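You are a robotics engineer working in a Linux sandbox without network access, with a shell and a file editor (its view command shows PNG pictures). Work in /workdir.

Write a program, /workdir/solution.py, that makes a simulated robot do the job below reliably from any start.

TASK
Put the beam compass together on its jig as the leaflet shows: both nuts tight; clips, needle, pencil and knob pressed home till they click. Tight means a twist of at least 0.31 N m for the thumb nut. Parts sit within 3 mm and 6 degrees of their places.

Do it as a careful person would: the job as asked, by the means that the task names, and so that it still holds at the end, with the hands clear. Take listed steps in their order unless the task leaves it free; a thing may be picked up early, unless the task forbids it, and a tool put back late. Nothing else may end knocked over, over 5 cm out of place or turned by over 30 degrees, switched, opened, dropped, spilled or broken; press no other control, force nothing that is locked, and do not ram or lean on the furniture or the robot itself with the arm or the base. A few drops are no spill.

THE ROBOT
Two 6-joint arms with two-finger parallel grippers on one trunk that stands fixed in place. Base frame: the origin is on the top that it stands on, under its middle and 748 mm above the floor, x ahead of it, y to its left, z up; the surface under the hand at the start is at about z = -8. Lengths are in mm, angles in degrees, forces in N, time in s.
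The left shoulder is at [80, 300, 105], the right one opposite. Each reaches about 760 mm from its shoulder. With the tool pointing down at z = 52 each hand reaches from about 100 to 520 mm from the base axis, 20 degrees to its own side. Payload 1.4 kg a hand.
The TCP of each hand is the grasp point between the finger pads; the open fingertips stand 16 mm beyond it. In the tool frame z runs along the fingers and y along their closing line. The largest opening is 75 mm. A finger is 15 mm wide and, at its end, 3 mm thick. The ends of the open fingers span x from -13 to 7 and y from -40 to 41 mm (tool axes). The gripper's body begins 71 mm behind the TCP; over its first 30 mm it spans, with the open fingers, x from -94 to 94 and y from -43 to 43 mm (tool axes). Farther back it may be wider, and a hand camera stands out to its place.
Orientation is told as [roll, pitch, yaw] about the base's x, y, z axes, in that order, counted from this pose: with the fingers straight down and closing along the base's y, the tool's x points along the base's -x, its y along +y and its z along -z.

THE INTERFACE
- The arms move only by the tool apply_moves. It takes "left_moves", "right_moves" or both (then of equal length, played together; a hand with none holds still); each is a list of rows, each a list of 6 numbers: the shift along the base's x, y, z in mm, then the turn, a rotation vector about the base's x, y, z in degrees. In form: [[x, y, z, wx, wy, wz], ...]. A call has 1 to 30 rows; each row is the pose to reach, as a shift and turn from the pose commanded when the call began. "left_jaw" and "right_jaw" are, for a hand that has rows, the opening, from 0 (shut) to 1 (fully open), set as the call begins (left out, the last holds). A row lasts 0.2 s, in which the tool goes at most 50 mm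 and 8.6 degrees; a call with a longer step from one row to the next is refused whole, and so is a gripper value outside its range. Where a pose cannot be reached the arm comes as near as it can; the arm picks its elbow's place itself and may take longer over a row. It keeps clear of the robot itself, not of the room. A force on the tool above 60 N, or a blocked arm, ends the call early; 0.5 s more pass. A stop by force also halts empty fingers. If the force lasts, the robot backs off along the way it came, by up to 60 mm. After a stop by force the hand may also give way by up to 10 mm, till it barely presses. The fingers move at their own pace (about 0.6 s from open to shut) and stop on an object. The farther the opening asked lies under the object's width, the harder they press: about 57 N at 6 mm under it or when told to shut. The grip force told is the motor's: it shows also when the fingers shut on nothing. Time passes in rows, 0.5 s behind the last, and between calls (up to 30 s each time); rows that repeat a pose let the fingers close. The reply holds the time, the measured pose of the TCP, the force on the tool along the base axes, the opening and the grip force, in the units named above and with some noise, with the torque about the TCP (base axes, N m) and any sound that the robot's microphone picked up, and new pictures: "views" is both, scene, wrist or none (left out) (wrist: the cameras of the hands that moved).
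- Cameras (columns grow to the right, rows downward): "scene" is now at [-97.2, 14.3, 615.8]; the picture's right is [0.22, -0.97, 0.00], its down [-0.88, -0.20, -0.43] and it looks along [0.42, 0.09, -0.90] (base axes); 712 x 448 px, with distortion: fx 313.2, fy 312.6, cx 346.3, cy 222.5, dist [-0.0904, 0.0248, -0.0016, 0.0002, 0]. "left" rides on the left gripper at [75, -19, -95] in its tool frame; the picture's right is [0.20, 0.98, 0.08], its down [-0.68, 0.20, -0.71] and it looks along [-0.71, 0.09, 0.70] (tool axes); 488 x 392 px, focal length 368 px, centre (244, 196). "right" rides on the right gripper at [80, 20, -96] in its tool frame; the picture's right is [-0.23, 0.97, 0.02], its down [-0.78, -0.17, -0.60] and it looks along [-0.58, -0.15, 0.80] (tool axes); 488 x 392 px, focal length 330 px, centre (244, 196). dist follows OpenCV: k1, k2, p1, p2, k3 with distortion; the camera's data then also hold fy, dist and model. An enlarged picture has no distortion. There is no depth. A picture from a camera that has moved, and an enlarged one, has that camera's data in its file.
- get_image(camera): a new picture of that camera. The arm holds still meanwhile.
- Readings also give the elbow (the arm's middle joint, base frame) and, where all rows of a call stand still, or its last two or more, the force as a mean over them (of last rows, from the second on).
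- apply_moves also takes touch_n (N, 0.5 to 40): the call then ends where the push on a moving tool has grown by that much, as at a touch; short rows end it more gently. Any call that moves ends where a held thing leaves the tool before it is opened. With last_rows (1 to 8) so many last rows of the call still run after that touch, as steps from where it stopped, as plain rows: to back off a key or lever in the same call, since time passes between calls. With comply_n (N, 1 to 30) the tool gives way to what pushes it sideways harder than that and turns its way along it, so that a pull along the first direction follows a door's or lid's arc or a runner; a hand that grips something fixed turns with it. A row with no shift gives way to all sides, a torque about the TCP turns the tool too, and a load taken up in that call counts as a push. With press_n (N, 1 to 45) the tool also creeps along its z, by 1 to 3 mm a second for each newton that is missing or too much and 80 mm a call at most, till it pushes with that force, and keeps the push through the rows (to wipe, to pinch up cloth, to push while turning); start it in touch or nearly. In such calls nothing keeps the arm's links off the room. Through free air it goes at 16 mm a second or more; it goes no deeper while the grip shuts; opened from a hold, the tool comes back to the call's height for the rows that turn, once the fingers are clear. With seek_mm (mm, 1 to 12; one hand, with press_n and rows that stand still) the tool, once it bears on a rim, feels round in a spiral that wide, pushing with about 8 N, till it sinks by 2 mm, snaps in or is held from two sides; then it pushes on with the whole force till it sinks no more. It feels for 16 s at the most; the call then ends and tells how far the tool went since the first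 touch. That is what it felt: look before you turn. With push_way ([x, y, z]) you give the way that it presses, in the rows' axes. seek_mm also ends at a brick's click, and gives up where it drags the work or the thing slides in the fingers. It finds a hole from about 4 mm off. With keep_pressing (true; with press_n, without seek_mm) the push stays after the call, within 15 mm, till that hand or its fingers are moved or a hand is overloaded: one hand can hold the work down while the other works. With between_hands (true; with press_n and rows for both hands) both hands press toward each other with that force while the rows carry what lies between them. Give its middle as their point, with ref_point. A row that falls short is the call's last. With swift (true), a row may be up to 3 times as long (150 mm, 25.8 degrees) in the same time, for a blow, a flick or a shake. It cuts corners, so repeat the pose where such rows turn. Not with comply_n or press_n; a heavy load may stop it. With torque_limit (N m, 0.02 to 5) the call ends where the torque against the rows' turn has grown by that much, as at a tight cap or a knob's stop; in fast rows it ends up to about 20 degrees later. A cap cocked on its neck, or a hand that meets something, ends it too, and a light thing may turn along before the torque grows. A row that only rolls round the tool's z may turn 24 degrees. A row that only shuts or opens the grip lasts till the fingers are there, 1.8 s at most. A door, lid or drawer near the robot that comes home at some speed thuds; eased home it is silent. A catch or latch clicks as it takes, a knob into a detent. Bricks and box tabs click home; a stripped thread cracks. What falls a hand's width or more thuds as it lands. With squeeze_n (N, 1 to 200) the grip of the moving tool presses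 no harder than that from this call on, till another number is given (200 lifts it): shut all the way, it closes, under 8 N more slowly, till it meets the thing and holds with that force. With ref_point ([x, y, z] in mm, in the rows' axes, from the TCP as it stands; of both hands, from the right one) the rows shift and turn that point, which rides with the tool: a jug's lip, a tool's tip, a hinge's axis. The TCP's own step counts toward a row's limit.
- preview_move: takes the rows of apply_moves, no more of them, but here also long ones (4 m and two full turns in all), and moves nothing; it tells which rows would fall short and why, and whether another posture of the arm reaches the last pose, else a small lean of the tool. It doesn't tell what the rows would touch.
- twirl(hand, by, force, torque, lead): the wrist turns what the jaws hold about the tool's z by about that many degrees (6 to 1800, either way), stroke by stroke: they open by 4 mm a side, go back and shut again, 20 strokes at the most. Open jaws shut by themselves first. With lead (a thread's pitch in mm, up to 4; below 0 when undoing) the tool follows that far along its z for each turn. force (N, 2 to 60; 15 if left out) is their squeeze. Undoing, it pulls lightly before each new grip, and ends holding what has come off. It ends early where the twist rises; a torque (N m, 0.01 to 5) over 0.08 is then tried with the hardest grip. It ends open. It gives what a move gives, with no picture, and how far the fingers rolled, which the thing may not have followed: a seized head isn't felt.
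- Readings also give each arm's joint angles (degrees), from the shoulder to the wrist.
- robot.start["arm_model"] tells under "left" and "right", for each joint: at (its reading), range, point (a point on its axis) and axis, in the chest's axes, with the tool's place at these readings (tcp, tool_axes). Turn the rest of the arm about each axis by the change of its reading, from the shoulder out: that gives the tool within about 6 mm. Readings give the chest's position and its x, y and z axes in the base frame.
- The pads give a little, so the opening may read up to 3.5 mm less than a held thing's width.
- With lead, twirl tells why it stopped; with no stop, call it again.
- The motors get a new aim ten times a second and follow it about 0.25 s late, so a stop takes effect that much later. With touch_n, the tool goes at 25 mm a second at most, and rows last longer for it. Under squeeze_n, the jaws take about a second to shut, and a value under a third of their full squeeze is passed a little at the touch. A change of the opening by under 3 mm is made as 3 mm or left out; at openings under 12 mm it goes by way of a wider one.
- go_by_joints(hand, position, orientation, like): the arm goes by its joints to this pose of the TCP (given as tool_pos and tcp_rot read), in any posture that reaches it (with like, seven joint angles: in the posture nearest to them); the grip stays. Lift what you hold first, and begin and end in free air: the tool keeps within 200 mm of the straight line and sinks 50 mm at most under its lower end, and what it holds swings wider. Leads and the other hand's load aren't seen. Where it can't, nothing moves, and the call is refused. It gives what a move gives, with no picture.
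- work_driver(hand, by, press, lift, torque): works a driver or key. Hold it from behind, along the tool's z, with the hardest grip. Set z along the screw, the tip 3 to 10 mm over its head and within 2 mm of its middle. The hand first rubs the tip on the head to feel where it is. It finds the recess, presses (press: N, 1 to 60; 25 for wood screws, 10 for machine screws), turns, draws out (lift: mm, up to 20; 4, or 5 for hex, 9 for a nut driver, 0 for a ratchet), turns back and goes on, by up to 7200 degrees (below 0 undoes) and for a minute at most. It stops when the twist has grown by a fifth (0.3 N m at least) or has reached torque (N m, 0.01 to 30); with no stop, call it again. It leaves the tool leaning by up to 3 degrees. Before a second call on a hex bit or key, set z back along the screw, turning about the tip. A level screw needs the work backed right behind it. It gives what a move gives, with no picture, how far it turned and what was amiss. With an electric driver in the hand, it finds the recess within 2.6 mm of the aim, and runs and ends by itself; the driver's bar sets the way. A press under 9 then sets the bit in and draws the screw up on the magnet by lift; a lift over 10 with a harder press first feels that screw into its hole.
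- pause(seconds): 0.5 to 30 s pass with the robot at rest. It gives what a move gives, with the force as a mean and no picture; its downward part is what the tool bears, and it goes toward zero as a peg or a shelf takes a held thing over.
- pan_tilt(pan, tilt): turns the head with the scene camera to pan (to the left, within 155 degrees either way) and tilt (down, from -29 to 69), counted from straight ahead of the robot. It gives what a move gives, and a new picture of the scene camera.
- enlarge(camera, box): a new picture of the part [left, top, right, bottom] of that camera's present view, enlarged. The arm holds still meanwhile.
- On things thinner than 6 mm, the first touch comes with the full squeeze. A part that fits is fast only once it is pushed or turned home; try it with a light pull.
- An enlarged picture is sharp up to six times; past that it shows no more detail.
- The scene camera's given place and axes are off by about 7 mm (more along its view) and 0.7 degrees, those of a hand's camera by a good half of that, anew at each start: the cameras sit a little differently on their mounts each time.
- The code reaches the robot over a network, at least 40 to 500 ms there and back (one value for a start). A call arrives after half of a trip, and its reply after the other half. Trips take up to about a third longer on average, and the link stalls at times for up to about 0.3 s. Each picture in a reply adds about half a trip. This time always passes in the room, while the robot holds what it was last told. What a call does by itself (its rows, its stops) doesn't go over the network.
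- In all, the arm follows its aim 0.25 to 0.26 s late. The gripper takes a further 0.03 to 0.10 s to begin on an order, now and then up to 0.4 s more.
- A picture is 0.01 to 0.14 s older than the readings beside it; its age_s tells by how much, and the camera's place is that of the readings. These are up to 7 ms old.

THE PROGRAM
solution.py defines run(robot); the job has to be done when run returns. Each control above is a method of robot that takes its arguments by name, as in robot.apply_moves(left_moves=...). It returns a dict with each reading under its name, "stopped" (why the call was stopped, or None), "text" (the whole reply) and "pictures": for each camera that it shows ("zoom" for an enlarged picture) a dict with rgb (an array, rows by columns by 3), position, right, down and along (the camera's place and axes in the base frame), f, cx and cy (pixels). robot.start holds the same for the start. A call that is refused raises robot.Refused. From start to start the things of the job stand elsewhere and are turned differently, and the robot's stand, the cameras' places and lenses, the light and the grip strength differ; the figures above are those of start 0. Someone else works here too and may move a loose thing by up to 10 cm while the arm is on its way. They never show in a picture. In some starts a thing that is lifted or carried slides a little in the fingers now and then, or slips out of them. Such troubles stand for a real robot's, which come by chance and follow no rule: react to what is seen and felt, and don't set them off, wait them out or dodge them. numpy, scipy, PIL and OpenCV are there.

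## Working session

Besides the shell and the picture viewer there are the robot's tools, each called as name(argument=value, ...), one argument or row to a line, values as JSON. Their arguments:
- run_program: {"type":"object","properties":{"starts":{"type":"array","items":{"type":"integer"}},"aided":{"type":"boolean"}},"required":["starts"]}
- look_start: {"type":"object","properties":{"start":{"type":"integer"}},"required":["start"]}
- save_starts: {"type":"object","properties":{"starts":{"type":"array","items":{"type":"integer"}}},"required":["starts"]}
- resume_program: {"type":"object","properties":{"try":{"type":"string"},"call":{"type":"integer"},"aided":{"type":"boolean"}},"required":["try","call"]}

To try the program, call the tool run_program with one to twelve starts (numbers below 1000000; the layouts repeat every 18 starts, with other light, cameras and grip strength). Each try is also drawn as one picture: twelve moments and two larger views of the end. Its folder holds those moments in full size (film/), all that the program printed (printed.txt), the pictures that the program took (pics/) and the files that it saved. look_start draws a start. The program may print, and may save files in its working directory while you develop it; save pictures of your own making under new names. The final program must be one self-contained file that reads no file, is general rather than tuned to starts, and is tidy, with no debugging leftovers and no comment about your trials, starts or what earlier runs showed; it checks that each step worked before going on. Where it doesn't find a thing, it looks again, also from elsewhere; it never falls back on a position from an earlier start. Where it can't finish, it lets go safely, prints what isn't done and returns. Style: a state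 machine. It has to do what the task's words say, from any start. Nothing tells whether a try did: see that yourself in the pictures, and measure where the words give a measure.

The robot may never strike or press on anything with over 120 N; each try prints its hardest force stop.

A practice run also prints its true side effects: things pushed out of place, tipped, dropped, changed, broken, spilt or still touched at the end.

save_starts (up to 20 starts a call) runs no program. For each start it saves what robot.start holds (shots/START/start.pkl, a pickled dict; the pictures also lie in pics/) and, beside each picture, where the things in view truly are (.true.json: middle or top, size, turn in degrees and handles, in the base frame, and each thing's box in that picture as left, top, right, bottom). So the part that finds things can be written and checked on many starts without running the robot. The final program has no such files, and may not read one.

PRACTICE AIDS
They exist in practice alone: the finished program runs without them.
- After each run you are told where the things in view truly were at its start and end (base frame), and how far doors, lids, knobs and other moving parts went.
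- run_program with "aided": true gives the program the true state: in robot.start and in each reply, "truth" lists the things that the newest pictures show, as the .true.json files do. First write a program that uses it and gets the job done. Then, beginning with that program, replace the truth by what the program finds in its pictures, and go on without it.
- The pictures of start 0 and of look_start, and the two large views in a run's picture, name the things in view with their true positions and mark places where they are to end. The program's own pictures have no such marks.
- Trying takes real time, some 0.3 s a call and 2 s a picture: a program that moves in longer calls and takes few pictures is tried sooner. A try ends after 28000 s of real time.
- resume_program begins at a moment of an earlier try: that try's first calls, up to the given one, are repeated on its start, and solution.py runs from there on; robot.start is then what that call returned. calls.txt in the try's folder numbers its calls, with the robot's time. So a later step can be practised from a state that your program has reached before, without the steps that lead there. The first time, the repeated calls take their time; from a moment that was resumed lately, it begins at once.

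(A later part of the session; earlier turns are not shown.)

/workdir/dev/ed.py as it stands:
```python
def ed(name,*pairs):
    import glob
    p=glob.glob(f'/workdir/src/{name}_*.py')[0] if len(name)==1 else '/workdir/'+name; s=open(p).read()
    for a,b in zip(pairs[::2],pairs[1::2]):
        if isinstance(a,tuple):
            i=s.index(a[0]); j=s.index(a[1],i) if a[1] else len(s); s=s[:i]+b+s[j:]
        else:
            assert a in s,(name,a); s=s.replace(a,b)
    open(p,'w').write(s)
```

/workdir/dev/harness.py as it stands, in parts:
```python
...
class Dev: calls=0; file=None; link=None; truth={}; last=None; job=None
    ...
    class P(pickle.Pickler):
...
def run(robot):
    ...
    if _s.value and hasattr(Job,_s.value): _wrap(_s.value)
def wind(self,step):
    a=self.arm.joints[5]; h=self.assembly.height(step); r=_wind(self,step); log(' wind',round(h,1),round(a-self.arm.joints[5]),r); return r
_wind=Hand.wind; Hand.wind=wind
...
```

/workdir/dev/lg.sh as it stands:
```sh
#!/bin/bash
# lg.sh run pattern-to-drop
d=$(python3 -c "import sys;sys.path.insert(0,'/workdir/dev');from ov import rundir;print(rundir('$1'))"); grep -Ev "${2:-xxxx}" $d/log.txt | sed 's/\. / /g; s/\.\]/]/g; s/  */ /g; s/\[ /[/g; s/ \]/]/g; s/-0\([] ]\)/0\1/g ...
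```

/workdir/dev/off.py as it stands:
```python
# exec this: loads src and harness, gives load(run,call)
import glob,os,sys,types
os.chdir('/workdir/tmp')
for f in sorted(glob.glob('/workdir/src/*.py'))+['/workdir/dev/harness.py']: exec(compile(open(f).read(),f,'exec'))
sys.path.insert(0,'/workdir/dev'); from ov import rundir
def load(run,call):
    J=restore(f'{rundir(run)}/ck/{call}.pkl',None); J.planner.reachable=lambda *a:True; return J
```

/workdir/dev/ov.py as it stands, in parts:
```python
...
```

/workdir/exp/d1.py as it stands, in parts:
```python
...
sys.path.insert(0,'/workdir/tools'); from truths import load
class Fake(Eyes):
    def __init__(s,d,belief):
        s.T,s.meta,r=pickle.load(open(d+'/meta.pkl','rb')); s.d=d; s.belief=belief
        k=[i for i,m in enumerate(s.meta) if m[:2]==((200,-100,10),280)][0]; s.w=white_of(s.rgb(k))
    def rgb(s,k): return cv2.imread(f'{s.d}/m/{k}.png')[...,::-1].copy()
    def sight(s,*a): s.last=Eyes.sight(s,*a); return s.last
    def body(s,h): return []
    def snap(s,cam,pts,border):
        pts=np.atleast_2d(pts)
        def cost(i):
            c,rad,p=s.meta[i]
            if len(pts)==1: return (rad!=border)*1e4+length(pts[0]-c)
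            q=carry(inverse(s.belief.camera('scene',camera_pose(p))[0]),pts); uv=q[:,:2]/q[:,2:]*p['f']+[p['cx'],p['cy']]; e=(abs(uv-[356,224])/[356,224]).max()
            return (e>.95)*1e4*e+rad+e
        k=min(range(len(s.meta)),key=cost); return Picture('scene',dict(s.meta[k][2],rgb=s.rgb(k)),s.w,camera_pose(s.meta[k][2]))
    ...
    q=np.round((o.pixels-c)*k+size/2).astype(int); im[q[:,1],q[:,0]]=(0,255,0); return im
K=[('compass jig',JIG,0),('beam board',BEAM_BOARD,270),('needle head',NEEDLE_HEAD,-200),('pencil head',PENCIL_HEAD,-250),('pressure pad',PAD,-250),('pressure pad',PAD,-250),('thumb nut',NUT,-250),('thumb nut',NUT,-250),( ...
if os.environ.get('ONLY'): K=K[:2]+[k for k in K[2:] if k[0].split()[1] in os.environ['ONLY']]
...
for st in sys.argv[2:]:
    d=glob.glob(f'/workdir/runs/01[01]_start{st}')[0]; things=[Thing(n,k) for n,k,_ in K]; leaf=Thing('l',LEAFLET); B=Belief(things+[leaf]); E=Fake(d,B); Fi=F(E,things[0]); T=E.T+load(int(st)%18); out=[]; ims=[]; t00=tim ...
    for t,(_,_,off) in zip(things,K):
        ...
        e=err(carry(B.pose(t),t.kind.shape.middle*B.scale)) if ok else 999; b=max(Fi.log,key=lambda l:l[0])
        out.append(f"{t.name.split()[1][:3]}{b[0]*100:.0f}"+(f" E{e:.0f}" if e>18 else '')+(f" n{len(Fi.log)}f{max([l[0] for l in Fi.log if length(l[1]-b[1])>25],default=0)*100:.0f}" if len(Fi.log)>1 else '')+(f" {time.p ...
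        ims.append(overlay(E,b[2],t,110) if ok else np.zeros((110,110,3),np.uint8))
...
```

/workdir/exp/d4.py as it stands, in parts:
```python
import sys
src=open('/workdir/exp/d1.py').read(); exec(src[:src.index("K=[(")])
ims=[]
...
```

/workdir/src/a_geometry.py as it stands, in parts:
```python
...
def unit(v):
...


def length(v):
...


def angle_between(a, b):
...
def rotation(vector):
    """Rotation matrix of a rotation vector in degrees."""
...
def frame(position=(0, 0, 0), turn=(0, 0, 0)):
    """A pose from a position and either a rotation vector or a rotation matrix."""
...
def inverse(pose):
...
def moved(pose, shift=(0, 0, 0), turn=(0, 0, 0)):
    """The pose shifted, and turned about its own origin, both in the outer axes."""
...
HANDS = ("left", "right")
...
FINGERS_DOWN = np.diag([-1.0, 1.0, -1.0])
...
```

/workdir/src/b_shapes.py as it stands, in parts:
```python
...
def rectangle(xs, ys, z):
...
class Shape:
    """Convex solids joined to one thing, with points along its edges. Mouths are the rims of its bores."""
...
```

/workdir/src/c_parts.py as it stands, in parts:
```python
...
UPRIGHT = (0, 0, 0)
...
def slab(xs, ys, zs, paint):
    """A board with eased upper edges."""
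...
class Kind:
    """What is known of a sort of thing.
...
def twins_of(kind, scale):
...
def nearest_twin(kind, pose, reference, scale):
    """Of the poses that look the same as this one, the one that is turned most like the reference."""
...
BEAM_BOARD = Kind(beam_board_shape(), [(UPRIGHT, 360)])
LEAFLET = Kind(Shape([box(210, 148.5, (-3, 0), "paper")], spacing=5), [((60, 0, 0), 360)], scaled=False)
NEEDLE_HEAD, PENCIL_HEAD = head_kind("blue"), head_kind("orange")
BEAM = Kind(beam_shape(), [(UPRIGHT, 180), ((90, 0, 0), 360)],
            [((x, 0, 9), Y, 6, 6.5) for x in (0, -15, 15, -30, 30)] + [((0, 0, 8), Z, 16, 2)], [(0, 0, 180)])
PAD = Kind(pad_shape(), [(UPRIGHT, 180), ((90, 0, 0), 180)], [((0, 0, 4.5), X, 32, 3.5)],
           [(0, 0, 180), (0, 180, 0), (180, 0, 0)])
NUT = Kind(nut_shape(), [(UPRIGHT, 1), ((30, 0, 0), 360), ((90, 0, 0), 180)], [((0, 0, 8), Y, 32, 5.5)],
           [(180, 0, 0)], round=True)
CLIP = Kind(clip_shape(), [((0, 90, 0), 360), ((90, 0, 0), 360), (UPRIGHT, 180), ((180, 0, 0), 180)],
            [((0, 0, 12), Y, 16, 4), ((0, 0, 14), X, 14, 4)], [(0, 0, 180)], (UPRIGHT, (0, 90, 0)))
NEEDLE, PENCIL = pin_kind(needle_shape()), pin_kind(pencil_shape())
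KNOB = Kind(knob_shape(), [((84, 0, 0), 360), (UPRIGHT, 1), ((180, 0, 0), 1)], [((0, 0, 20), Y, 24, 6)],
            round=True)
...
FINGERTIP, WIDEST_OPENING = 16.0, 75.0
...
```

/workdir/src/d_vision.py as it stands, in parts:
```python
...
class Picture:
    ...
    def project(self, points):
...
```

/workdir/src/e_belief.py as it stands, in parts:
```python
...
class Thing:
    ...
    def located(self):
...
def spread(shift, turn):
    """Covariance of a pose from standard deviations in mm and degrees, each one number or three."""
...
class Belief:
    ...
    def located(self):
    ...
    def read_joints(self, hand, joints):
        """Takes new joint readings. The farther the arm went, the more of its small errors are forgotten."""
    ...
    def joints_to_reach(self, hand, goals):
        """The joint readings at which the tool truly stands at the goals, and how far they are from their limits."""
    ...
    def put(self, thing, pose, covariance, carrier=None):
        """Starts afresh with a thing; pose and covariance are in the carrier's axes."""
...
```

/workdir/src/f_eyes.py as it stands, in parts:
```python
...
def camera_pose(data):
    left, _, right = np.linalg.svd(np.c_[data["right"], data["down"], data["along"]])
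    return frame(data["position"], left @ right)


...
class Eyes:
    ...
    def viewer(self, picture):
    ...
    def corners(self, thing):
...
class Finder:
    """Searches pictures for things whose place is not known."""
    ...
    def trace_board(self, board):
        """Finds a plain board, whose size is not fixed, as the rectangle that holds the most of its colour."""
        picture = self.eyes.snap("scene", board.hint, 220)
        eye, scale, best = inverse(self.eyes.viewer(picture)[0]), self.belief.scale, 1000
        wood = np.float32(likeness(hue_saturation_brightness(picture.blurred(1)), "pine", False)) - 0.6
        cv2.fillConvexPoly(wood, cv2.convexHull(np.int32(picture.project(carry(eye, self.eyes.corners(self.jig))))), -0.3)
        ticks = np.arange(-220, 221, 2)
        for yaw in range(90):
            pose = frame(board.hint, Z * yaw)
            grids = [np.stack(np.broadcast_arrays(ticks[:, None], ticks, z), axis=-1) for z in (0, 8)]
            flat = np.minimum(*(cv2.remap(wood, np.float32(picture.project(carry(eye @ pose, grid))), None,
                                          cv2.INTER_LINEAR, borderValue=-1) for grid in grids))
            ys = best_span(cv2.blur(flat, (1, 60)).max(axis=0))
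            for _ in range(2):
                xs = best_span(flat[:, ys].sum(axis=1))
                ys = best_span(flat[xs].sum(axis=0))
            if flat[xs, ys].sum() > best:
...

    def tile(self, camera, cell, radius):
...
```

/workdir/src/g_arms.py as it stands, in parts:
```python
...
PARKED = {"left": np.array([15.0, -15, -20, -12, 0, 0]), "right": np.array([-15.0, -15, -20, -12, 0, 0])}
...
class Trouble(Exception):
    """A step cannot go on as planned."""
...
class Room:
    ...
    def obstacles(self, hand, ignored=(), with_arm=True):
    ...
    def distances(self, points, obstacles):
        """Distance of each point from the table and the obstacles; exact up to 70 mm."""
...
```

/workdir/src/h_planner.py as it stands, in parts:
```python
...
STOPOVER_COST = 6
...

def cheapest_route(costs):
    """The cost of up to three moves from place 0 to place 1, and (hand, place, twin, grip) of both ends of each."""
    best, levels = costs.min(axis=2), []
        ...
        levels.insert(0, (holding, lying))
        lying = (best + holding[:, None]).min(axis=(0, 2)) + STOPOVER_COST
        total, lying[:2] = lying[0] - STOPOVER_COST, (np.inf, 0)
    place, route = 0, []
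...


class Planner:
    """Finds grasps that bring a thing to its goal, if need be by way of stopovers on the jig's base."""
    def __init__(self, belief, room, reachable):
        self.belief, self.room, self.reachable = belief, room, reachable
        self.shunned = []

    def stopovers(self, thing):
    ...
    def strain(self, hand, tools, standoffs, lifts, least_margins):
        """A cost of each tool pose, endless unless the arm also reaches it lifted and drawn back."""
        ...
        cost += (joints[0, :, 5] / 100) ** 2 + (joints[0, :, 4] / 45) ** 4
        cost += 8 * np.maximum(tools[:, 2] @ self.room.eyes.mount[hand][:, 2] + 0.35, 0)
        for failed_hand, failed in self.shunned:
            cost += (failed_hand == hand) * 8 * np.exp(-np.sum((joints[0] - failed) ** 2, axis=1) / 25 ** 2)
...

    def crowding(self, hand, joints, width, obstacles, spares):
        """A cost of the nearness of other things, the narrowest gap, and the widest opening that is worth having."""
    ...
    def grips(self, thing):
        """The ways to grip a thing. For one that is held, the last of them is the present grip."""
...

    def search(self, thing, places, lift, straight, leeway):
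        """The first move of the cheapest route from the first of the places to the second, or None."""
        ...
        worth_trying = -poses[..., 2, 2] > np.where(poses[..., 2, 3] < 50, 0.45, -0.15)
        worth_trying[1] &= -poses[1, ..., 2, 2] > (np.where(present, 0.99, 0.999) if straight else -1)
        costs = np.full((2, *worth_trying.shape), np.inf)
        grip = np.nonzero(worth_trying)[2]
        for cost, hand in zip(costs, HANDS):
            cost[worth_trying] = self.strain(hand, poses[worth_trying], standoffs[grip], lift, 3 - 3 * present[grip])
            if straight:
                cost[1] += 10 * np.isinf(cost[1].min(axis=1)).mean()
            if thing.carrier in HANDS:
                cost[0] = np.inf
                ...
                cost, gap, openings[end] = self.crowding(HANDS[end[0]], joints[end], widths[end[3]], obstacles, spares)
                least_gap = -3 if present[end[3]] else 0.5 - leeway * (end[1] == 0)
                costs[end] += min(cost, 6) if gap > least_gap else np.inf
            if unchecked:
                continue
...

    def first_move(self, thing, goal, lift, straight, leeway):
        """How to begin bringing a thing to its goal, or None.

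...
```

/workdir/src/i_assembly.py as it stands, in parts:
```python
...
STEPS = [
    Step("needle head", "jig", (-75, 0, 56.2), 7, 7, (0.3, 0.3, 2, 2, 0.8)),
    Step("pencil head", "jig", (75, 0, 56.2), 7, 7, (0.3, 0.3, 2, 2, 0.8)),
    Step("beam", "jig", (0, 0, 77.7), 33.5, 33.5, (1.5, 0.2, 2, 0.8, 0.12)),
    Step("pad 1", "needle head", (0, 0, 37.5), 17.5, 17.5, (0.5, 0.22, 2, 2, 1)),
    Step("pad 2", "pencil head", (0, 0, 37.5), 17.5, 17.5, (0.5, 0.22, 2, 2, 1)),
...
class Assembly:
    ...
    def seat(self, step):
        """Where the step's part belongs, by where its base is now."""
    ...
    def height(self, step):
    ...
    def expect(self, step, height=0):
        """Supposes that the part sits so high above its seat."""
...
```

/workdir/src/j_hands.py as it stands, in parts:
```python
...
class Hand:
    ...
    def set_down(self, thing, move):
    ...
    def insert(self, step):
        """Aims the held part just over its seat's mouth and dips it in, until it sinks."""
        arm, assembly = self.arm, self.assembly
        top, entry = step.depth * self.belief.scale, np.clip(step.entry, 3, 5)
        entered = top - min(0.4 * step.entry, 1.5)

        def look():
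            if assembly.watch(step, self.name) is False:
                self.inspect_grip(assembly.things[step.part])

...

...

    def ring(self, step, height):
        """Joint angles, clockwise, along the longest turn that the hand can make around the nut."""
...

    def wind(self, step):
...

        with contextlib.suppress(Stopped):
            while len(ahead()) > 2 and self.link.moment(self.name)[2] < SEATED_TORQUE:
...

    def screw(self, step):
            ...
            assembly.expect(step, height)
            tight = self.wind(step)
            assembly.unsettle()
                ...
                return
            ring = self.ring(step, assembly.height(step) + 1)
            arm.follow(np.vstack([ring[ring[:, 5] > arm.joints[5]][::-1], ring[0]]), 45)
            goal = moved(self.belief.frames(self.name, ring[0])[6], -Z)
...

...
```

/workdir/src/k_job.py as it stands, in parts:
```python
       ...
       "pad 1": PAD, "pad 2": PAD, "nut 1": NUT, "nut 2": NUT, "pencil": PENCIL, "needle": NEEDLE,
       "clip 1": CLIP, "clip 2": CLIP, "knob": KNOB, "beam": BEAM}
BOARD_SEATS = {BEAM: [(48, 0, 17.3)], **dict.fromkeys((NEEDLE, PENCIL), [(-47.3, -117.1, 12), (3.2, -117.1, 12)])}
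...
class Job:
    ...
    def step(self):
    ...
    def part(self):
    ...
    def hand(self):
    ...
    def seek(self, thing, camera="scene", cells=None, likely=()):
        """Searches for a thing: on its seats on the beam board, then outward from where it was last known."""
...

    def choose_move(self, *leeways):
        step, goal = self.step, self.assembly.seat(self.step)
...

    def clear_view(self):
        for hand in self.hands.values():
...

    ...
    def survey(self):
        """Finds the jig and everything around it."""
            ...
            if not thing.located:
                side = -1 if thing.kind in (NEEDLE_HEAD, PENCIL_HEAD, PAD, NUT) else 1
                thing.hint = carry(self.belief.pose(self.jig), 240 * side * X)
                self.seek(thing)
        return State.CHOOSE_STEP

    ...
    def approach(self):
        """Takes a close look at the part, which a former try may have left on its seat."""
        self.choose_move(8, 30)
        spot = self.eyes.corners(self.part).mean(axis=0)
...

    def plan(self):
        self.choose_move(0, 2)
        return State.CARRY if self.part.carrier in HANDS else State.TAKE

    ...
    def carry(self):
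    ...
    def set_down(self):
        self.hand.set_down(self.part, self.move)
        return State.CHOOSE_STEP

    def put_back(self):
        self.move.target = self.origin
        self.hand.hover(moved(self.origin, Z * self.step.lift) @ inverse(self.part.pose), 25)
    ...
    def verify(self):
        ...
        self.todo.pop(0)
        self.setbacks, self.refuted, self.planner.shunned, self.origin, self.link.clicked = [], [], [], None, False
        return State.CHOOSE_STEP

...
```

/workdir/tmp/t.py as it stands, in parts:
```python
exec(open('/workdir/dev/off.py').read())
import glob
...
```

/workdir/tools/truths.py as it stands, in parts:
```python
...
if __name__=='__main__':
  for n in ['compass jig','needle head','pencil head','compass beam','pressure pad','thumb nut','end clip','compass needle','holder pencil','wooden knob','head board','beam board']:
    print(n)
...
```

View /workdir/tmp/a.png

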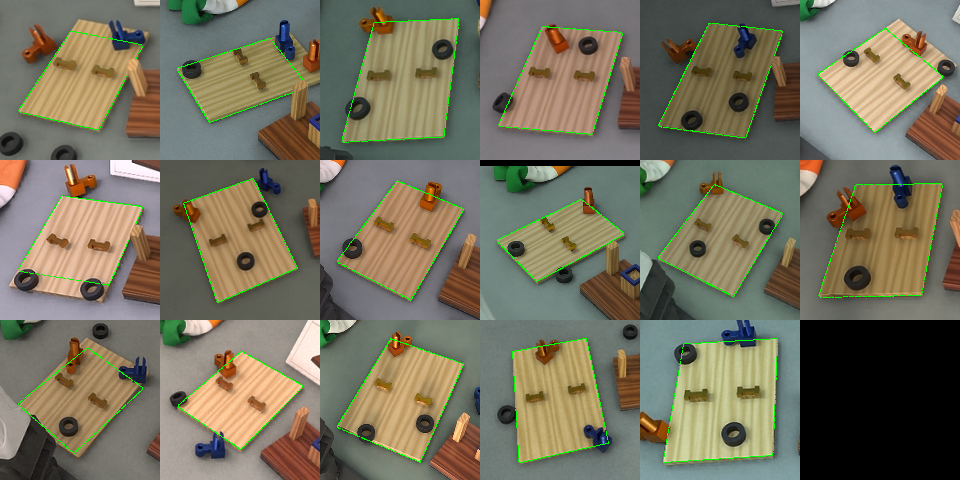

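```bash
cd /workdir && cat > tmp/e.py <<'E'
exec(open('/workdir/dev/ed.py').read())
ed('f',('''"pine", False)) - 0.6''','        ticks = '),'''"pine", False)) - 0.55
        for thing in self.belief.located():
            area = cv2.convexHull(np.int32(picture.project(carry(eye, self.eyes.corners(thing)))))
            cv2.fillConvexPoly(wood, area, -0.05 if thing.kind.grips else -0.3)
''')
ed('k','"knob": KNOB, "beam": BEAM}','"knob": KNOB, "beam": BEAM, "head board": HEAD_BOARD}',
'''                side = -1 if thing.kind in (NEEDLE_HEAD, PENCIL_HEAD, PAD, NUT) else 1
                thing.hint = carry(self.belief.pose(self.jig), 240 * side * X)
                self.seek(thing)
''','''                side = -1 if thing.kind in (NEEDLE_HEAD, PENCIL_HEAD, PAD, NUT, HEAD_BOARD) else 1
                thing.hint = carry(self.belief.pose(self.jig), 250 * side * X)
                (self.finder.trace_board if thing.kind is HEAD_BOARD else self.seek)(thing)
''',
('    def choose_move','    def clear_view'),'''    def choose_move(self, leeway):
        move = self.planner.first_move(self.part, self.assembly.seat(self.step), self.step, leeway)
        if move is None:
            raise Trouble(f"no hand can bring the {self.step.part} to its place")
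        self.move = move

''','self.choose_move(8, 30)','self.choose_move(leeway=15)','self.choose_move(0, 2)','self.choose_move(leeway=2 + len(self.setbacks))',
'''        self.hand.set_down(self.part, self.move)
''','''        self.hand.set_down(self.part, self.move)
        self.planner.stops += 1
        if self.planner.stops > 3:
            raise Trouble(f"the {self.step.part} was set down too often")
''',
'''        self.setbacks, self.refuted, self.planner.shunned, self.origin, self.link.clicked = [], [], [], None, False
''','''        self.setbacks, self.refuted, self.origin, self.link.clicked = [], [], None, False
        self.planner = Planner(self.belief, self.room, self.reachable)
''')
ed('c','''LEAFLET = Kind''','''HEAD_BOARD = Kind(Shape([slab(75, (-110, 110), (1, 8), "pine")]), [(UPRIGHT, 180)])
LEAFLET = Kind''',
'''[((x, 0, 9), Y, 6, 6.5) for x in (0, -15, 15, -30, 30)] + [((0, 0, 8), Z, 16, 2)], [(0, 0, 180)])''',
'''[grip for x in (0, -15, 15, -30, 30) for grip in (((x, 0, 9), Y, 6, 6.5), ((x, 0, 8), Z, 16, 2))],
            [(0, 0, 180)])''',
'[((0, 0, 12), Y, 16, 4), ((0, 0, 14), X, 14, 4)]','[((0, 0, 13), Y, 16, 3), ((0, 0, 14), X, 14, 3)]')
ed('h','def cheapest_route(costs):','def cheapest_route(costs, toll):','.min(axis=(0, 2)) + STOPOVER_COST','.min(axis=(0, 2)) + toll','lying[0] - STOPOVER_COST','lying[0] - toll',
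'cheapest_route(costs)\n','cheapest_route(costs, STOPOVER_COST * (1 + self.stops))\n',
'self.shunned = []','self.shunned, self.stops = [], 0',
'def search(self, thing, places, lift, straight, leeway)','def search(self, thing, places, step, leeway)',
'''        worth_trying[1] &= -poses[1, ..., 2, 2] > (np.where(present, 0.99, 0.999) if straight else -1)
''','''        if step.fastening == "screw":
            worth_trying[1] &= np.abs(poses[1, ..., 2, 0] + 0.19) < np.where(present, 0.33, 0.2)
''','standoffs[grip], lift, 3 - 3','standoffs[grip], step.lift, 3 - 3',
'''            if straight:
                cost[1] += 10 * np.isinf(cost[1].min(axis=1)).mean()
''','''            if step.fastening == "screw":
                cost[1] += 10 * np.isinf(cost[1]).mean(axis=0) - 6
''',
'''                least_gap = -3 if present[end[3]] else 0.5 - leeway * (end[1] == 0)
                costs[end] += min(cost, 6) if gap > least_gap else np.inf
''','''                allowed = leeway if end[1] == 0 else 4 if present[end[3]] else 0.1
                costs[end] += min(cost, 4) + 8 * max(0.5 - gap, 0) / allowed if 0.5 - gap < allowed else np.inf
''',
('    def first_move',None),'''    def first_move(self, thing, goal, step, leeway):
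        """How to begin bringing a thing to its goal, or None. The leeway allows for doubt about where it lies."""
        ends = [self.belief.pose(thing), goal]
        move = self.search(thing, ends, step, leeway)
        if move is None or move.cost > STOPOVER_COST + 3:
            move = self.search(thing, ends + self.stopovers(thing), step, leeway) or move
        return move
''',
'''        cost += 8 * np.maximum(tools[:, 2] @ self.room.eyes.mount[hand][:, 2] + 0.35, 0)
''','''        cost += 12 * np.maximum(tools[:, 2] @ self.room.eyes.mount[hand][:, 2] + 0.35, 0)
''')
ed('j',('    def ring(self','        with contextlib'),'''    def ring(self, step, height, grip):
        """Joint angles, clockwise, along the longest turn that the hand can make with this grip on the nut."""
        nut = self.assembly.seat(step) @ frame(Z * height)
        poses = np.array([nut @ frame(turn=Z * yaw) @ grip for yaw in range(360, -360, -3)])
        joints, margins = self.belief.joints_to_reach(self.name, poses)
        return max((run[1:] for run in np.split(joints, np.flatnonzero(margins < 2))), key=len)

    def wind(self, step, grip):
        """Turns the held nut as far as the wrist goes. True once it is tight."""
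        def ahead():
            ring = self.ring(step, max(self.assembly.height(step) - 1.5, -0.3), grip)
            return ring[ring[:, 5] < self.arm.joints[5] - 2]

''','''        arm, assembly = self.arm, self.assembly
        for _ in range(40):
''','''        arm, assembly = self.arm, self.assembly
        grip = inverse(nearest_twin(NUT, self.belief.pose(assembly.things[step.part]), frame(), self.belief.scale)) @ arm.pose
        regrips = [frame(3.5 * Z, rotation(-Y * lean) @ FINGERS_DOWN) @ frame(-Z * FINGERTIP) for lean in range(0, 25, 4)]
        regrip = max(regrips, key=lambda each: min(len(self.ring(step, step.depth + 4, each)), 60))
        for _ in range(40):
''','tight = self.wind(step)','tight, grip = self.wind(step, grip), regrip','assembly.height(step) + 1)\n','assembly.height(step) + 1, grip)\n')
ed('dev/harness.py','def wind(self,step):','def wind(self,step,g):','_wind(self,step)','_wind(self,step,g)')
E
python3 tmp/e.py
cat > exp/sv.py <<'E'
# offline survey on the mosaics -> tmp/sv/N.pkl with the things' poses
import sys
src=open('/workdir/exp/d1.py').read().replace('[a-f]','[a-k]'); exec(src[:src.index("K=[(")]); os.makedirs('/workdir/tmp/sv',exist_ok=True)
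import types
for st in sys.argv[1:]:
    d=glob.glob(f'/workdir/runs/01[01]_start{st}')[0]
    J=Job(types.SimpleNamespace(start=pickle.load(open(f'/workdir/shots/{int(st)%18}/start.pkl','rb')))); B=J.belief
    E=J.eyes=Fake(d,B); E.turn_head=E.balance=J.park_hands=lambda *a:None; J.finder=Finder(E,J.jig); sn=E.snap
    E.snap=lambda c,p,b: sn(c,p+np.array(rectangle(150,130,0)),0) if b==220 else sn(c,p,b)
    J.survey(); eye=E.meta[0][2]['position']; P=B.pose(J.jig); out={}
    for n,t in J.things.items():
        if not t.located: print(st,n,'missing'); continue
        pose=B.pose(t)
        if t.kind.grips:   # slide along the ray until it rests
            obs=[(o.kind.shape,B.pose(o),B.scale) for o in(J.things['head board'],J.things['beam board'])]; obs=[(Shape(s.solids[:1],spacing=50),p,k) for s,p,k in obs]
            ray=unit(pose[:3,3]-eye); pose=moved(pose,-ray*30); want=9 if t.kind is BEAM and length((inverse(obs[1][1])@pose)[:2,3]-(48,0))<40 else 3 if t.kind.crown else 0
            for _ in range(8): pose=moved(pose,ray*(J.room.distances(carry(pose,t.kind.shape.points*B.scale),obs).min()-want))
        out[n]=pose
    pickle.dump((B.scale,out,J.things['head board'].kind.shape.high),open(f'/workdir/tmp/sv/{int(st)%18}.pkl','wb')); print(st,J.things['head board'].kind.shape.high[:2].round()*2,end=' ')
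E
cat > exp/pl.py <<'E'
# offline planning over the surveyed layouts
exec(open('/workdir/dev/off.py').read())
def make(l):
    J=Job(types.SimpleNamespace(start=pickle.load(open(f'/workdir/shots/{l}/start.pkl','rb')))); B=J.belief; sc,out,hi=pickle.load(open(f'/workdir/tmp/sv/{l}.pkl','rb')); B.values[0]=sc
    J.things['head board'].kind=Kind(Shape([slab(hi[0],(-hi[1],hi[1]),(1,8),'pine')]),[])
    for n,p in out.items(): B.put(J.things[n],p,spread(1,1))
    if not J.things['needle'].located: B.put(J.things['needle'],out['beam board']@frame(np.array((3.2,-117.1,12))*sc),spread(1,1))
    rng=np.random.default_rng(l+int(os.environ.get('SEED',0)))
    for h in HANDS: B.read_joints(h,PARKED[h]); s=B.slots[h,'joints']; B.values[s]=rng.normal(size=6)*[1.5,1.5,2,2.5,2,3]*('SEED' in os.environ)
    J.planner.reachable=lambda *a:True; return J
if len(sys.argv)>1:
  for l in map(int,sys.argv[1:]):
    J=make(l); B=J.belief; o=[]; t0=time.process_time()
    for s in STEPS:
        t=J.things[s.part]; w=''; J.planner.stops=0
        for k in range(5):
            if os.environ.get('ONLY') and s.part.split()[0] not in os.environ['ONLY']: break
            m=J.planner.first_move(t,J.assembly.seat(s),s,2) or (w:=w+'!') and J.planner.first_move(t,J.assembly.seat(s),s,6)
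            if m is None: w+='NONE'; break
            f=lambda p:f"{angle_between(p[:3,2],-Z)*(1 if p[2,0]<0.02 else -1):.0f}"
            w+=(f"{m.cost:.0f}" if k==0 else '>')+m.hand[0].upper()+(f"{f(B.pose(t)@m.tool)}/{f(m.target@m.tool)}" if m.cost>8 or k else '')
            B.put(t,m.target,spread(1,1)); J.planner.stops+=1
            if m.final: break
        J.assembly.expect(s)
        if w: o.append(s.part[0]+w)
    print(l,*o,f'{time.process_time()-t0:.0f}s',flush=True)
E
(python3 exp/sv.py 108 109 110 111 112 113 114 115 116 & python3 exp/sv.py 117 118 119 120 121 122 124 125; wait); echo; (python3 exp/pl.py 0 1 2 3 4 5 6 7 8 >tmp/o1 & python3 exp/pl.py 9 10 11 12 13 14 16 17 >tmp/o2; wait; cat tmp/o1 tmp/o2)
```

```text
117 [150. 218.] 118 [222. 168.] 119 [198. 142.] 120 beam missing
120 [204. 148.] 121 [152. 202.] 122 [246. 170.] 124 [238. 160.] 125 [212. 148.] 108 [132. 194.] 109 [138. 224.] 110 [210. 148.] 111 [152. 210.] 112 [154. 232.] 113 [164. 226.] 114 [154. 188.] 115 [240. 158.] 116 [210. 138.] 
0 n0L p1L b!17R38/37 p6L p11L16/15 n2L n5L c!NONE c20R-24/67 n4L p3R k14R-14/67 7s
1 n2L p2L b2L p7L p6L n2L n2L c25R-40/52>L22/22 c16R-22/67 n2L p2L k15L-20/67 4s
2 n1L p3L b1R p5L p8L-6/-7 n2L n5L c23R17/15>L30/-60 c15R24/-67 n4R p3R k15R14/-67 6s
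3 n0L p2L b!NONE p6L p11L16/15 n2L n4L c31R33/30>L30/-60 c!NONE n5R p3R k!24R37/-67 21s
4 n0L p1L b4R p5L p9L-6/-7 n2L n4L c22R1/0>L30/-60 c14R32/-60 n5R p2R k12L41/-37 6s
5 n1L p2L b!9R23/22 p5L p10L-7/-8 n2L n5L c!NONE c14R29/-60 n5R p3R k12R29/-60 5s
6 n0L p2L b1R p6L p8L8/7 n2L n4L c20R14/15>L30/-60 c23R13/15>R-45/45 n3L p4R k12R36/-52 5s
7 n1L p7L>R0/0 b1R p9R9/7 p13R16/15 n3R n3R c!NONE c!NONE n3R p3R k14R16/-68 23s
8 n0L p2L b1R p5L p8L-6/-7 n2L n5L c16L32/-60 c15R32/-60 n4R p2R k!NONE 9s
9 n0L p9L23/22>L0/0 b1L p10L15/15 p5L n2L n2L c!NONE c29L-2/0>L38/-53>L-8/-7 n3L p3L k17L-15/75 13s
10 n1L p1L b3R p5L p7L n2L n3L c53R31/30>R22/22>L15/-75 c!NONE n5L p3R k11L14/-68 26s
11 n0L p1L b1R p5L p8L6/7 n2L n5L c21R-15/-15>L30/-60 c11R-11/-37>L15/15 n3L p3R k15R23/-67 7sTraceback (most recent call last):
  File "/workdir/exp/pl.py", line 18, in <module>
    m=J.planner.first_move(t,J.assembly.seat(s),s,2) or (w:=w+'!') and J.planner.first_move(t,J.assembly.seat(s),s,6)
      ~~~~~~~~~~~~~~~~~~~~^^^^^^^^^^^^^^^^^^^^^^^^^^
  File "/workdir/src/h_planner.py", line 172, in first_move
    ends = [self.belief.pose(thing), goal]
            ~~~~~~~~~~~~~~~~^^^^^^^
  File "/workdir/src/e_belief.py", line 144, in pose
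    return self.place(what)[0]
           ~~~~~~~~~~^^^^^^
  File "/workdir/src/e_belief.py", line 140, in place
    self.placed[what] = self.corrected(pose @ what.pose, slopes, what)
                                       ~~~~~^~~~~~~~~~~
ValueError: matmul: Input operand 1 does not have enough dimensions (has 0, gufunc core with signature (n?,k),(k,m?)->(n?,m?) requires 1)
```

```bash
cd /workdir && cat > exp/pv.py <<'E'
import sys; args=sys.argv[1:]; sys.argv=sys.argv[:1]
exec(open('/workdir/exp/pl.py').read()); src=open('/workdir/exp/d1.py').read(); exec(src[src.index('class Fake'):src.index("K=[(")]); ims=[]
for a in args:
    l,n=a.split(':'); l=int(l); n=n.replace('1',' 1').replace('2',' 2'); J=make(l); B=J.belief; t=J.things[n]; P=J.planner
    E=Fake(glob.glob(f'/workdir/runs/01[01]_start{108+l}')[0],B); c=carry(B.pose(t),t.kind.shape.middle); pic=E.snap('scene',c+np.array(rectangle(50,50,0)),0); q=carry(inverse(E.viewer(pic)[0]),c); k=1.3*q[2]/pic.focal; uv=pic.project(q)
    im=cv2.warpAffine(pic.rgb,np.c_[np.eye(2)*k,130-uv*k],(260,260)); cv2.putText(im,a,(2,12),0,.45,(255,255,0)); ims.append(im)
    for s in STEPS:
        if s.part==n: break
        J.assembly.expect(s)
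    tools,w,so=P.grips(t); tw=twins_of(t.kind,B.scale); obs=J.room.obstacles(None,[t],with_arm=False); poses=((B.pose(t)@tw)[:,None]@tools).reshape(-1,4,4); W=np.tile(w,len(tw)); o={}
    for h in HANDS:
        cst=P.strain(h,poses,np.tile(so,len(tw)),s.lift,3); qq,m=B.joints_to_reach(h,poses)
        for i in np.flatnonzero(np.isfinite(cst)&(-poses[:,2,2]>.5)): key=(h[0],round(angle_between(tools[i%len(tools)][:3,2],-Z))); o[key]=max(o.get(key,-99),P.crowding(h,qq[i],W[i],obs,(8,))[1])
    print(a,c.round(),'up',B.pose(t)[2,:3].round(1),' '.join(f'{k[0]}{k[1]}:{v:.0f}' for k,v in sorted(o.items()) if v>-12 and k[1]<130))
ims+=[ims[0]*0]*(-len(ims)%5); cv2.imwrite('/workdir/tmp/a.png',np.vstack([np.hstack(ims[i:i+5]) for i in range(0,len(ims),5)])[...,::-1])
E
python3 exp/pv.py 0:clip1 3:beam 3:clip2 3:knob 5:clip1 7:clip1 7:clip2 8:knob 9:clip1 10:clip2
```

```text
0:clip1 [ 219. -162.    5.] up [-1. -0. -0.] r68:-11 r120:-11 r128:-11
3:beam [ 318. -158.   -4.] up [-0.   1.  -0.1] l90:1 r90:3
3:clip2 [ 390. -228.    0.] up [-1.  0. -0.] r45:-8 r52:-9 r60:-10 r68:-8 r75:-7 r82:1 r90:4 r98:3 r105:3
3:knob [ 418. -118.    1.] up [0.1 1.  0.2] l82:-6 r52:-6 r60:-6 r68:-3 r75:0 r82:0 r90:4 r98:3 r105:-1 r112:-7
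5:clip1 [ 167. -262.   -1.] up [-0.4  0.9 -0.1] l60:-9 l68:-8 r60:-7
7:clip1 [ 367. -348.    3.] up [-1. -0.  0.] r38:-11 r45:-11 r52:-11 r60:-11 r75:-9 r82:0 r90:3 r98:0 r105:3 r112:2
7:clip2 [ 461. -265.   -7.] up [-1. -0. -0.] r90:-9 r98:4
8:knob [412. -70.   6.] up [-0.1  1.   0.2] l90:-4 l98:-4 r52:-10 r68:-10 r75:-9 r82:-3 r90:0 r98:-3
9:clip1 [330.  24.  -3.] up [-1. -0. -0.] l45:-11 l90:-7 l98:3 r60:2 r68:2 r75:3 r82:3 r90:4 r98:3 r105:3 r112:2 r120:2 r128:1
10:clip2 [ 226. -197.   -7.] up [-1.  0. -0.] l45:-11 r52:-10 r60:-10 r68:-12 r98:-3 r105:-2 r112:-2 r120:-3 r128:-2
```

View /workdir/tmp/a.png

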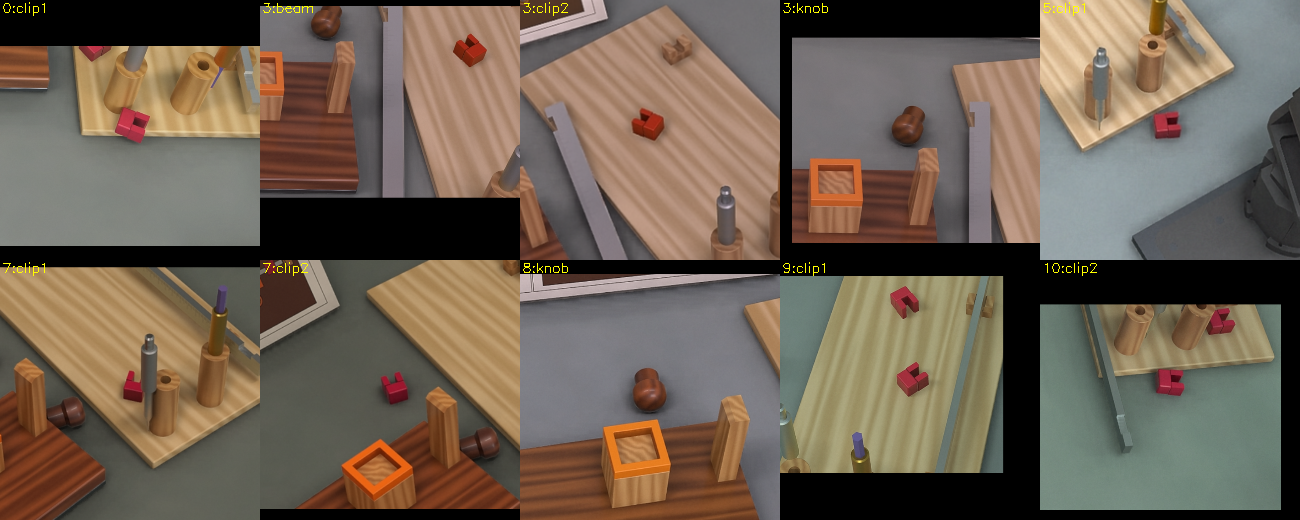

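```bash
cd /workdir && dev/lg.sh 029:12 'xxx' 130 > tmp/l; n=$(grep -n 'does not enter' tmp/l | head -1 | cut -d: -f1); head -$n tmp/l | grep -E 'PLAN|dip|aim' | tail -26; head -$n tmp/l | tail -22 | grep -v nudge; tail -300 tmp/l | grep -B6 -m1 TROUBLE
```

```text
2238 3135s PLAN clip 2 right final cost 11.6 open 35 lean 41/45 cpu 0.5
2253 3154s PLAN clip 2 right final cost 10.5 open 0 lean 45/49 cpu 0.2
2267 3176s aim 4 0.4
2268 3179s dip 10.1 4.9 [-2.5 -2.8 4.6]
2270 3182s dip 5.8 0.1 [-2.2 -3.6 5.3]
2272 3184s dip -4.5 -5.3 [2.2 0.1 2.5]
2282 3193s aim 5 0.8
2283 3196s dip 10.1 4.9 [-2.6 -1.9 3.9]
2285 3198s dip 5.7 0.2 [-1.7 -2.5 4]
2287 3201s dip -4.5 -4.2 [2.2 -0.8 1]
2303 3216s aim 8 0.7
2304 3219s dip 9.7 3.1 [-4.2 -1.2 4.2]
2306 3222s dip 7.8 -0.1 [-2.9 -1.7 4]
2308 3225s dip -4.5 -4.5 [3.3 0.6 1.8]
2316 3232s aim 4 0.9
2317 3235s dip 9.9 1.5 [-3.3 -2.6 2.4]
2319 3238s dip 9.1 0.1 [-4.3 -5 4.9]
2321 3240s dip -4.5 -4.6 [0.3 -0.7 0.6]
2331 3248s aim 5 0.9
2332 3251s dip 10.3 4.9 [-4 -1.5 2.3]
2334 3254s dip 5.7 0.0 [-2.8 -1.1 4.6]
2336 3256s dip -4.5 -2.9 [2.1 -0.1 -0.5]
2340 3259s aim 2 0.9
2341 3262s dip 9.8 4.5 [-1.6 -1.1 3.3]
2343 3265s dip 5.5 0.0 [-2.5 -3 3.4]
2345 3267s dip -4.5 -3.6 [0.2 0.1 -0.8]
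2337 3256s see scene beam True [0.80 e0.89 c0.74 sh0.26 su1] d 0.2mm 0.3deg
2337 3256s see scene clip 2 True [0.54 e0.59 c0.84 sh0.27 su3] [0.66 e0.68 c0.94 sh0.28 su0] d 0.9mm 3.6deg
2338 3256s see right jig True [0.78 e0.79 c0.97 sh0.33 su1] d 0.3mm 0.0deg
2338 3256s see right beam True [0.76 e0.82 c0.81 sh0.28 su1] d 0.1mm 0.1deg
2338 3256s see right clip 2 True [0.63 e0.74 c0.98 sh0.78 su35] [0.81 e0.82 c0.99 sh0.77 su0] d 0.9mm 3.7deg
2338 3256s miss [-0.53 -0.94 -1.82 0.54 1.45 -0.57] F [2.1 -0.1 -0.5]
2340 3259s see right jig True [0.80 e0.81 c0.98 sh0.33 su0] d 0.1mm 0.1deg
2340 3259s see right beam True [0.78 e0.85 c0.80 sh0.35 su0] d 0.1mm 0.1deg
2340 3259s see right clip 2 True [0.80 e0.80 c0.99 sh0.80 su0] d 0.1mm 0.1deg
2340 3259s miss [-0.33 -0.17 -0.46 0.85 1.29 -0.06] F [1.1 0.6 -0.5]
2340 3259s aim 2 0.9
2341 3262s dip 9.8 4.5 [-1.6 -1.1 3.3]
2342 3262s see right jig True [0.79 e0.79 c1.00 sh0.31 su1] d 0.5mm 0.1deg
2342 3262s see right beam True [0.58 e0.64 c0.78 sh0.35 su0] [0.60 e0.66 c0.78 sh0.35 su0] d 0.2mm 0.1deg
2342 3262s see right clip 2 True [0.82 e0.82 c0.99 sh0.71 su0] d 0.2mm 0.2deg
2343 3265s dip 5.5 0.0 [-2.5 -3 3.4]
2344 3265s see right jig True [0.80 e0.80 c1.00 sh0.31 su0] d 0.1mm 0.0deg
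2344 3265s see right beam True [0.62 e0.68 c0.77 sh0.35 su0] [0.64 e0.70 c0.78 sh0.35 su0] d 0.2mm 0.1deg
2344 3265s see right clip 2 True [0.80 e0.80 c0.99 sh0.70 su0] d 0.1mm 0.2deg
2345 3267s dip -4.5 -3.6 [0.2 0.1 -0.8]
2345 3267s TROUBLE insert the clip 2 does not enter
2528 3550s miss [-0.42 -0.03 2.94 1.57 11.61 4.02] F [-0.7 2.6 0.2]
2530 3556s see right clip 2 True [0.39 e0.40 c1.00 sh0.70 su4] [0.59 e0.61 c1.00 sh0.77 su4] d 4.1mm 8.9deg
2530 3556s miss [0.49 0.03 4.86 2.17 9.33 1.71] F [-1.4 -4.3 -1.5]
2532 3560s see right clip 2 True [0.37 e0.40 c1.00 sh0.53 su10] [0.58 e0.60 c0.99 sh0.67 su5] d 4.4mm 10.8deg
2532 3560s miss [0.91 -0.64 3.16 3.55 10.61 2.02] F [-1.2 -2.1 -0.4]
2534 3566s see right clip 2 False [0.31 e0.36 c0.96 sh0.41 su14] [0.34 e0.36 c0.94 sh0.62 su4] d 0.0mm 0.0deg
2534 3566s TROUBLE take the clip 2 is not where it should be
```

```bash
cd /workdir && python3 dev/ov.py 029:12 4 380 671 673 2267 2269 2337 2344 2526 2534
```

```text
(no output)
```

View /workdir/tmp/a.png

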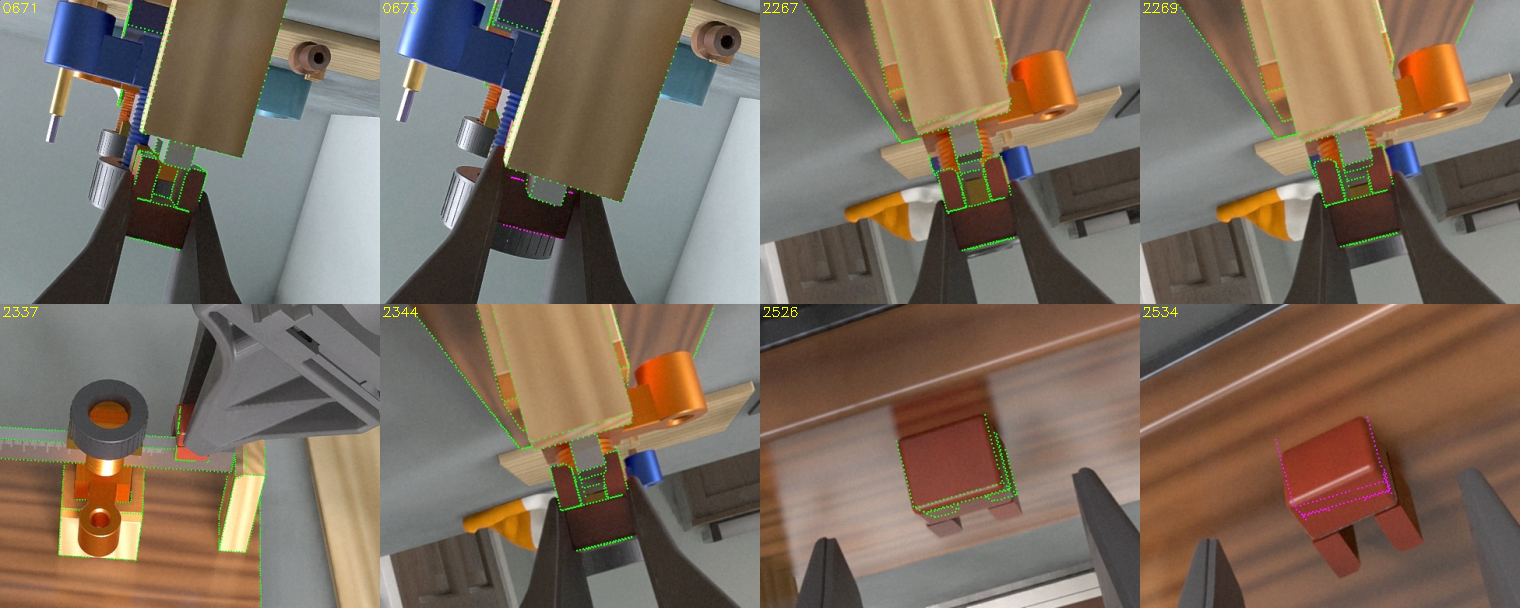

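```bash
cd /workdir && python3 - <<'E'
import glob,os
for r in ('029_start12','029_start0'):
    fs=sorted(glob.glob(f'runs/{r}/ov/*.jpg')); t0=os.path.getmtime(fs[0])
    print([(int(f[-8:-4]),round(os.path.getmtime(f)-t0)) for f in fs[::len(fs)//10]])
E
grep CHECKP runs/029_start12/log.txt | awk 'NR%25==1' | head -8; du -sh runs/029_start12/*|sort -h|tail -3; ps aux --sort=-%mem | head -4 | cut -c1-150; python3 dev/ov.py 029:12 2 600 699 2257
```

```text
[(11, 0), (262, 311), (547, 887), (833, 1350), (1108, 1648), (1370, 1986), (1646, 2342), (1923, 2659), (2185, 2933), (2407, 3234), (2710, 3675)]
[(11, 0), (69, 80), (115, 134), (158, 174), (207, 222), (255, 277), (298, 321), (343, 373), (407, 427), (472, 588), (536, 694)]
4 13s CHECKPOINT choose_step needle head cpu 0
336 462s CHECKPOINT carry nut 1 cpu 35
787 1284s CHECKPOINT set_down clip 2 cpu 69
1018 1566s CHECKPOINT choose_step clip 2 cpu 101
1258 1881s CHECKPOINT carry clip 2 cpu 141
1486 2159s CHECKPOINT set_down clip 2 cpu 173
1715 2474s CHECKPOINT take clip 2 cpu 216
1929 2765s CHECKPOINT set_down clip 2 cpu 252
67M	runs/029_start12/ov
354M	runs/029_start12/pics
639M	runs/029_start12/ck
USER       PID %CPU %MEM    VSZ   RSS TTY      STAT START   TIME COMMAND
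root         1  0.3  0.3  65412 13560 ?        S<Ll 15:23   1:07 /process_api --firecracker-init --addr 0.0.0.0:2024 --max-ws-buffer-size 32768 --bloc
agent      450  0.0  0.1   6172  5148 ?        Ss   15:24   0:00 bash /dev/fd/3
```

View /workdir/runs/029_start12/film.png

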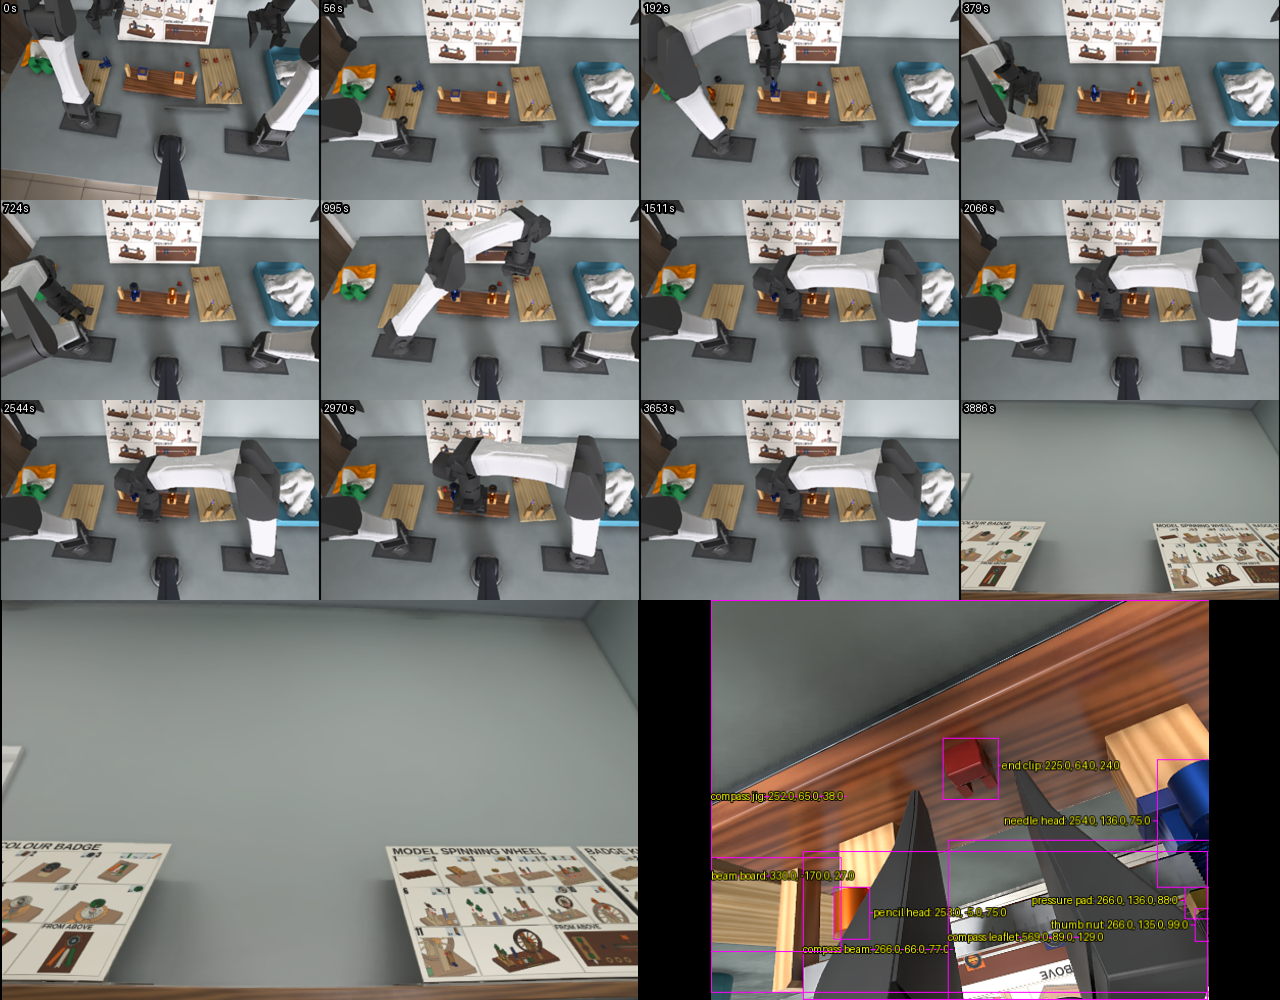

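```bash
cd /workdir && ls runs/029_start12/pics | sed -n '2000,2003p'; grep -n -E '^ *(2267|2271) ' runs/029_start12/calls.txt | cut -c1-200; python3 - <<'E'
import cv2,numpy as np
ims=[]
for n in (2267,2271,2307,2320):
    im=cv2.imread(f'runs/029_start12/ov/{n}.jpg'); im=im[130:330,170:350]; ims.append(np.uint8(255*(cv2.resize(im,None,fx=2.1,fy=2.1,interpolation=cv2.INTER_CUBIC)/255.)**.6))
cv2.imwrite('tmp/a.png',np.hstack(ims))
E
```

```text
617_zoom.png
619_zoom.json
619_zoom.png
621_zoom.json
2267:2267 3176.6 s enlarge
2271:2271 3182.2 s enlarge
```

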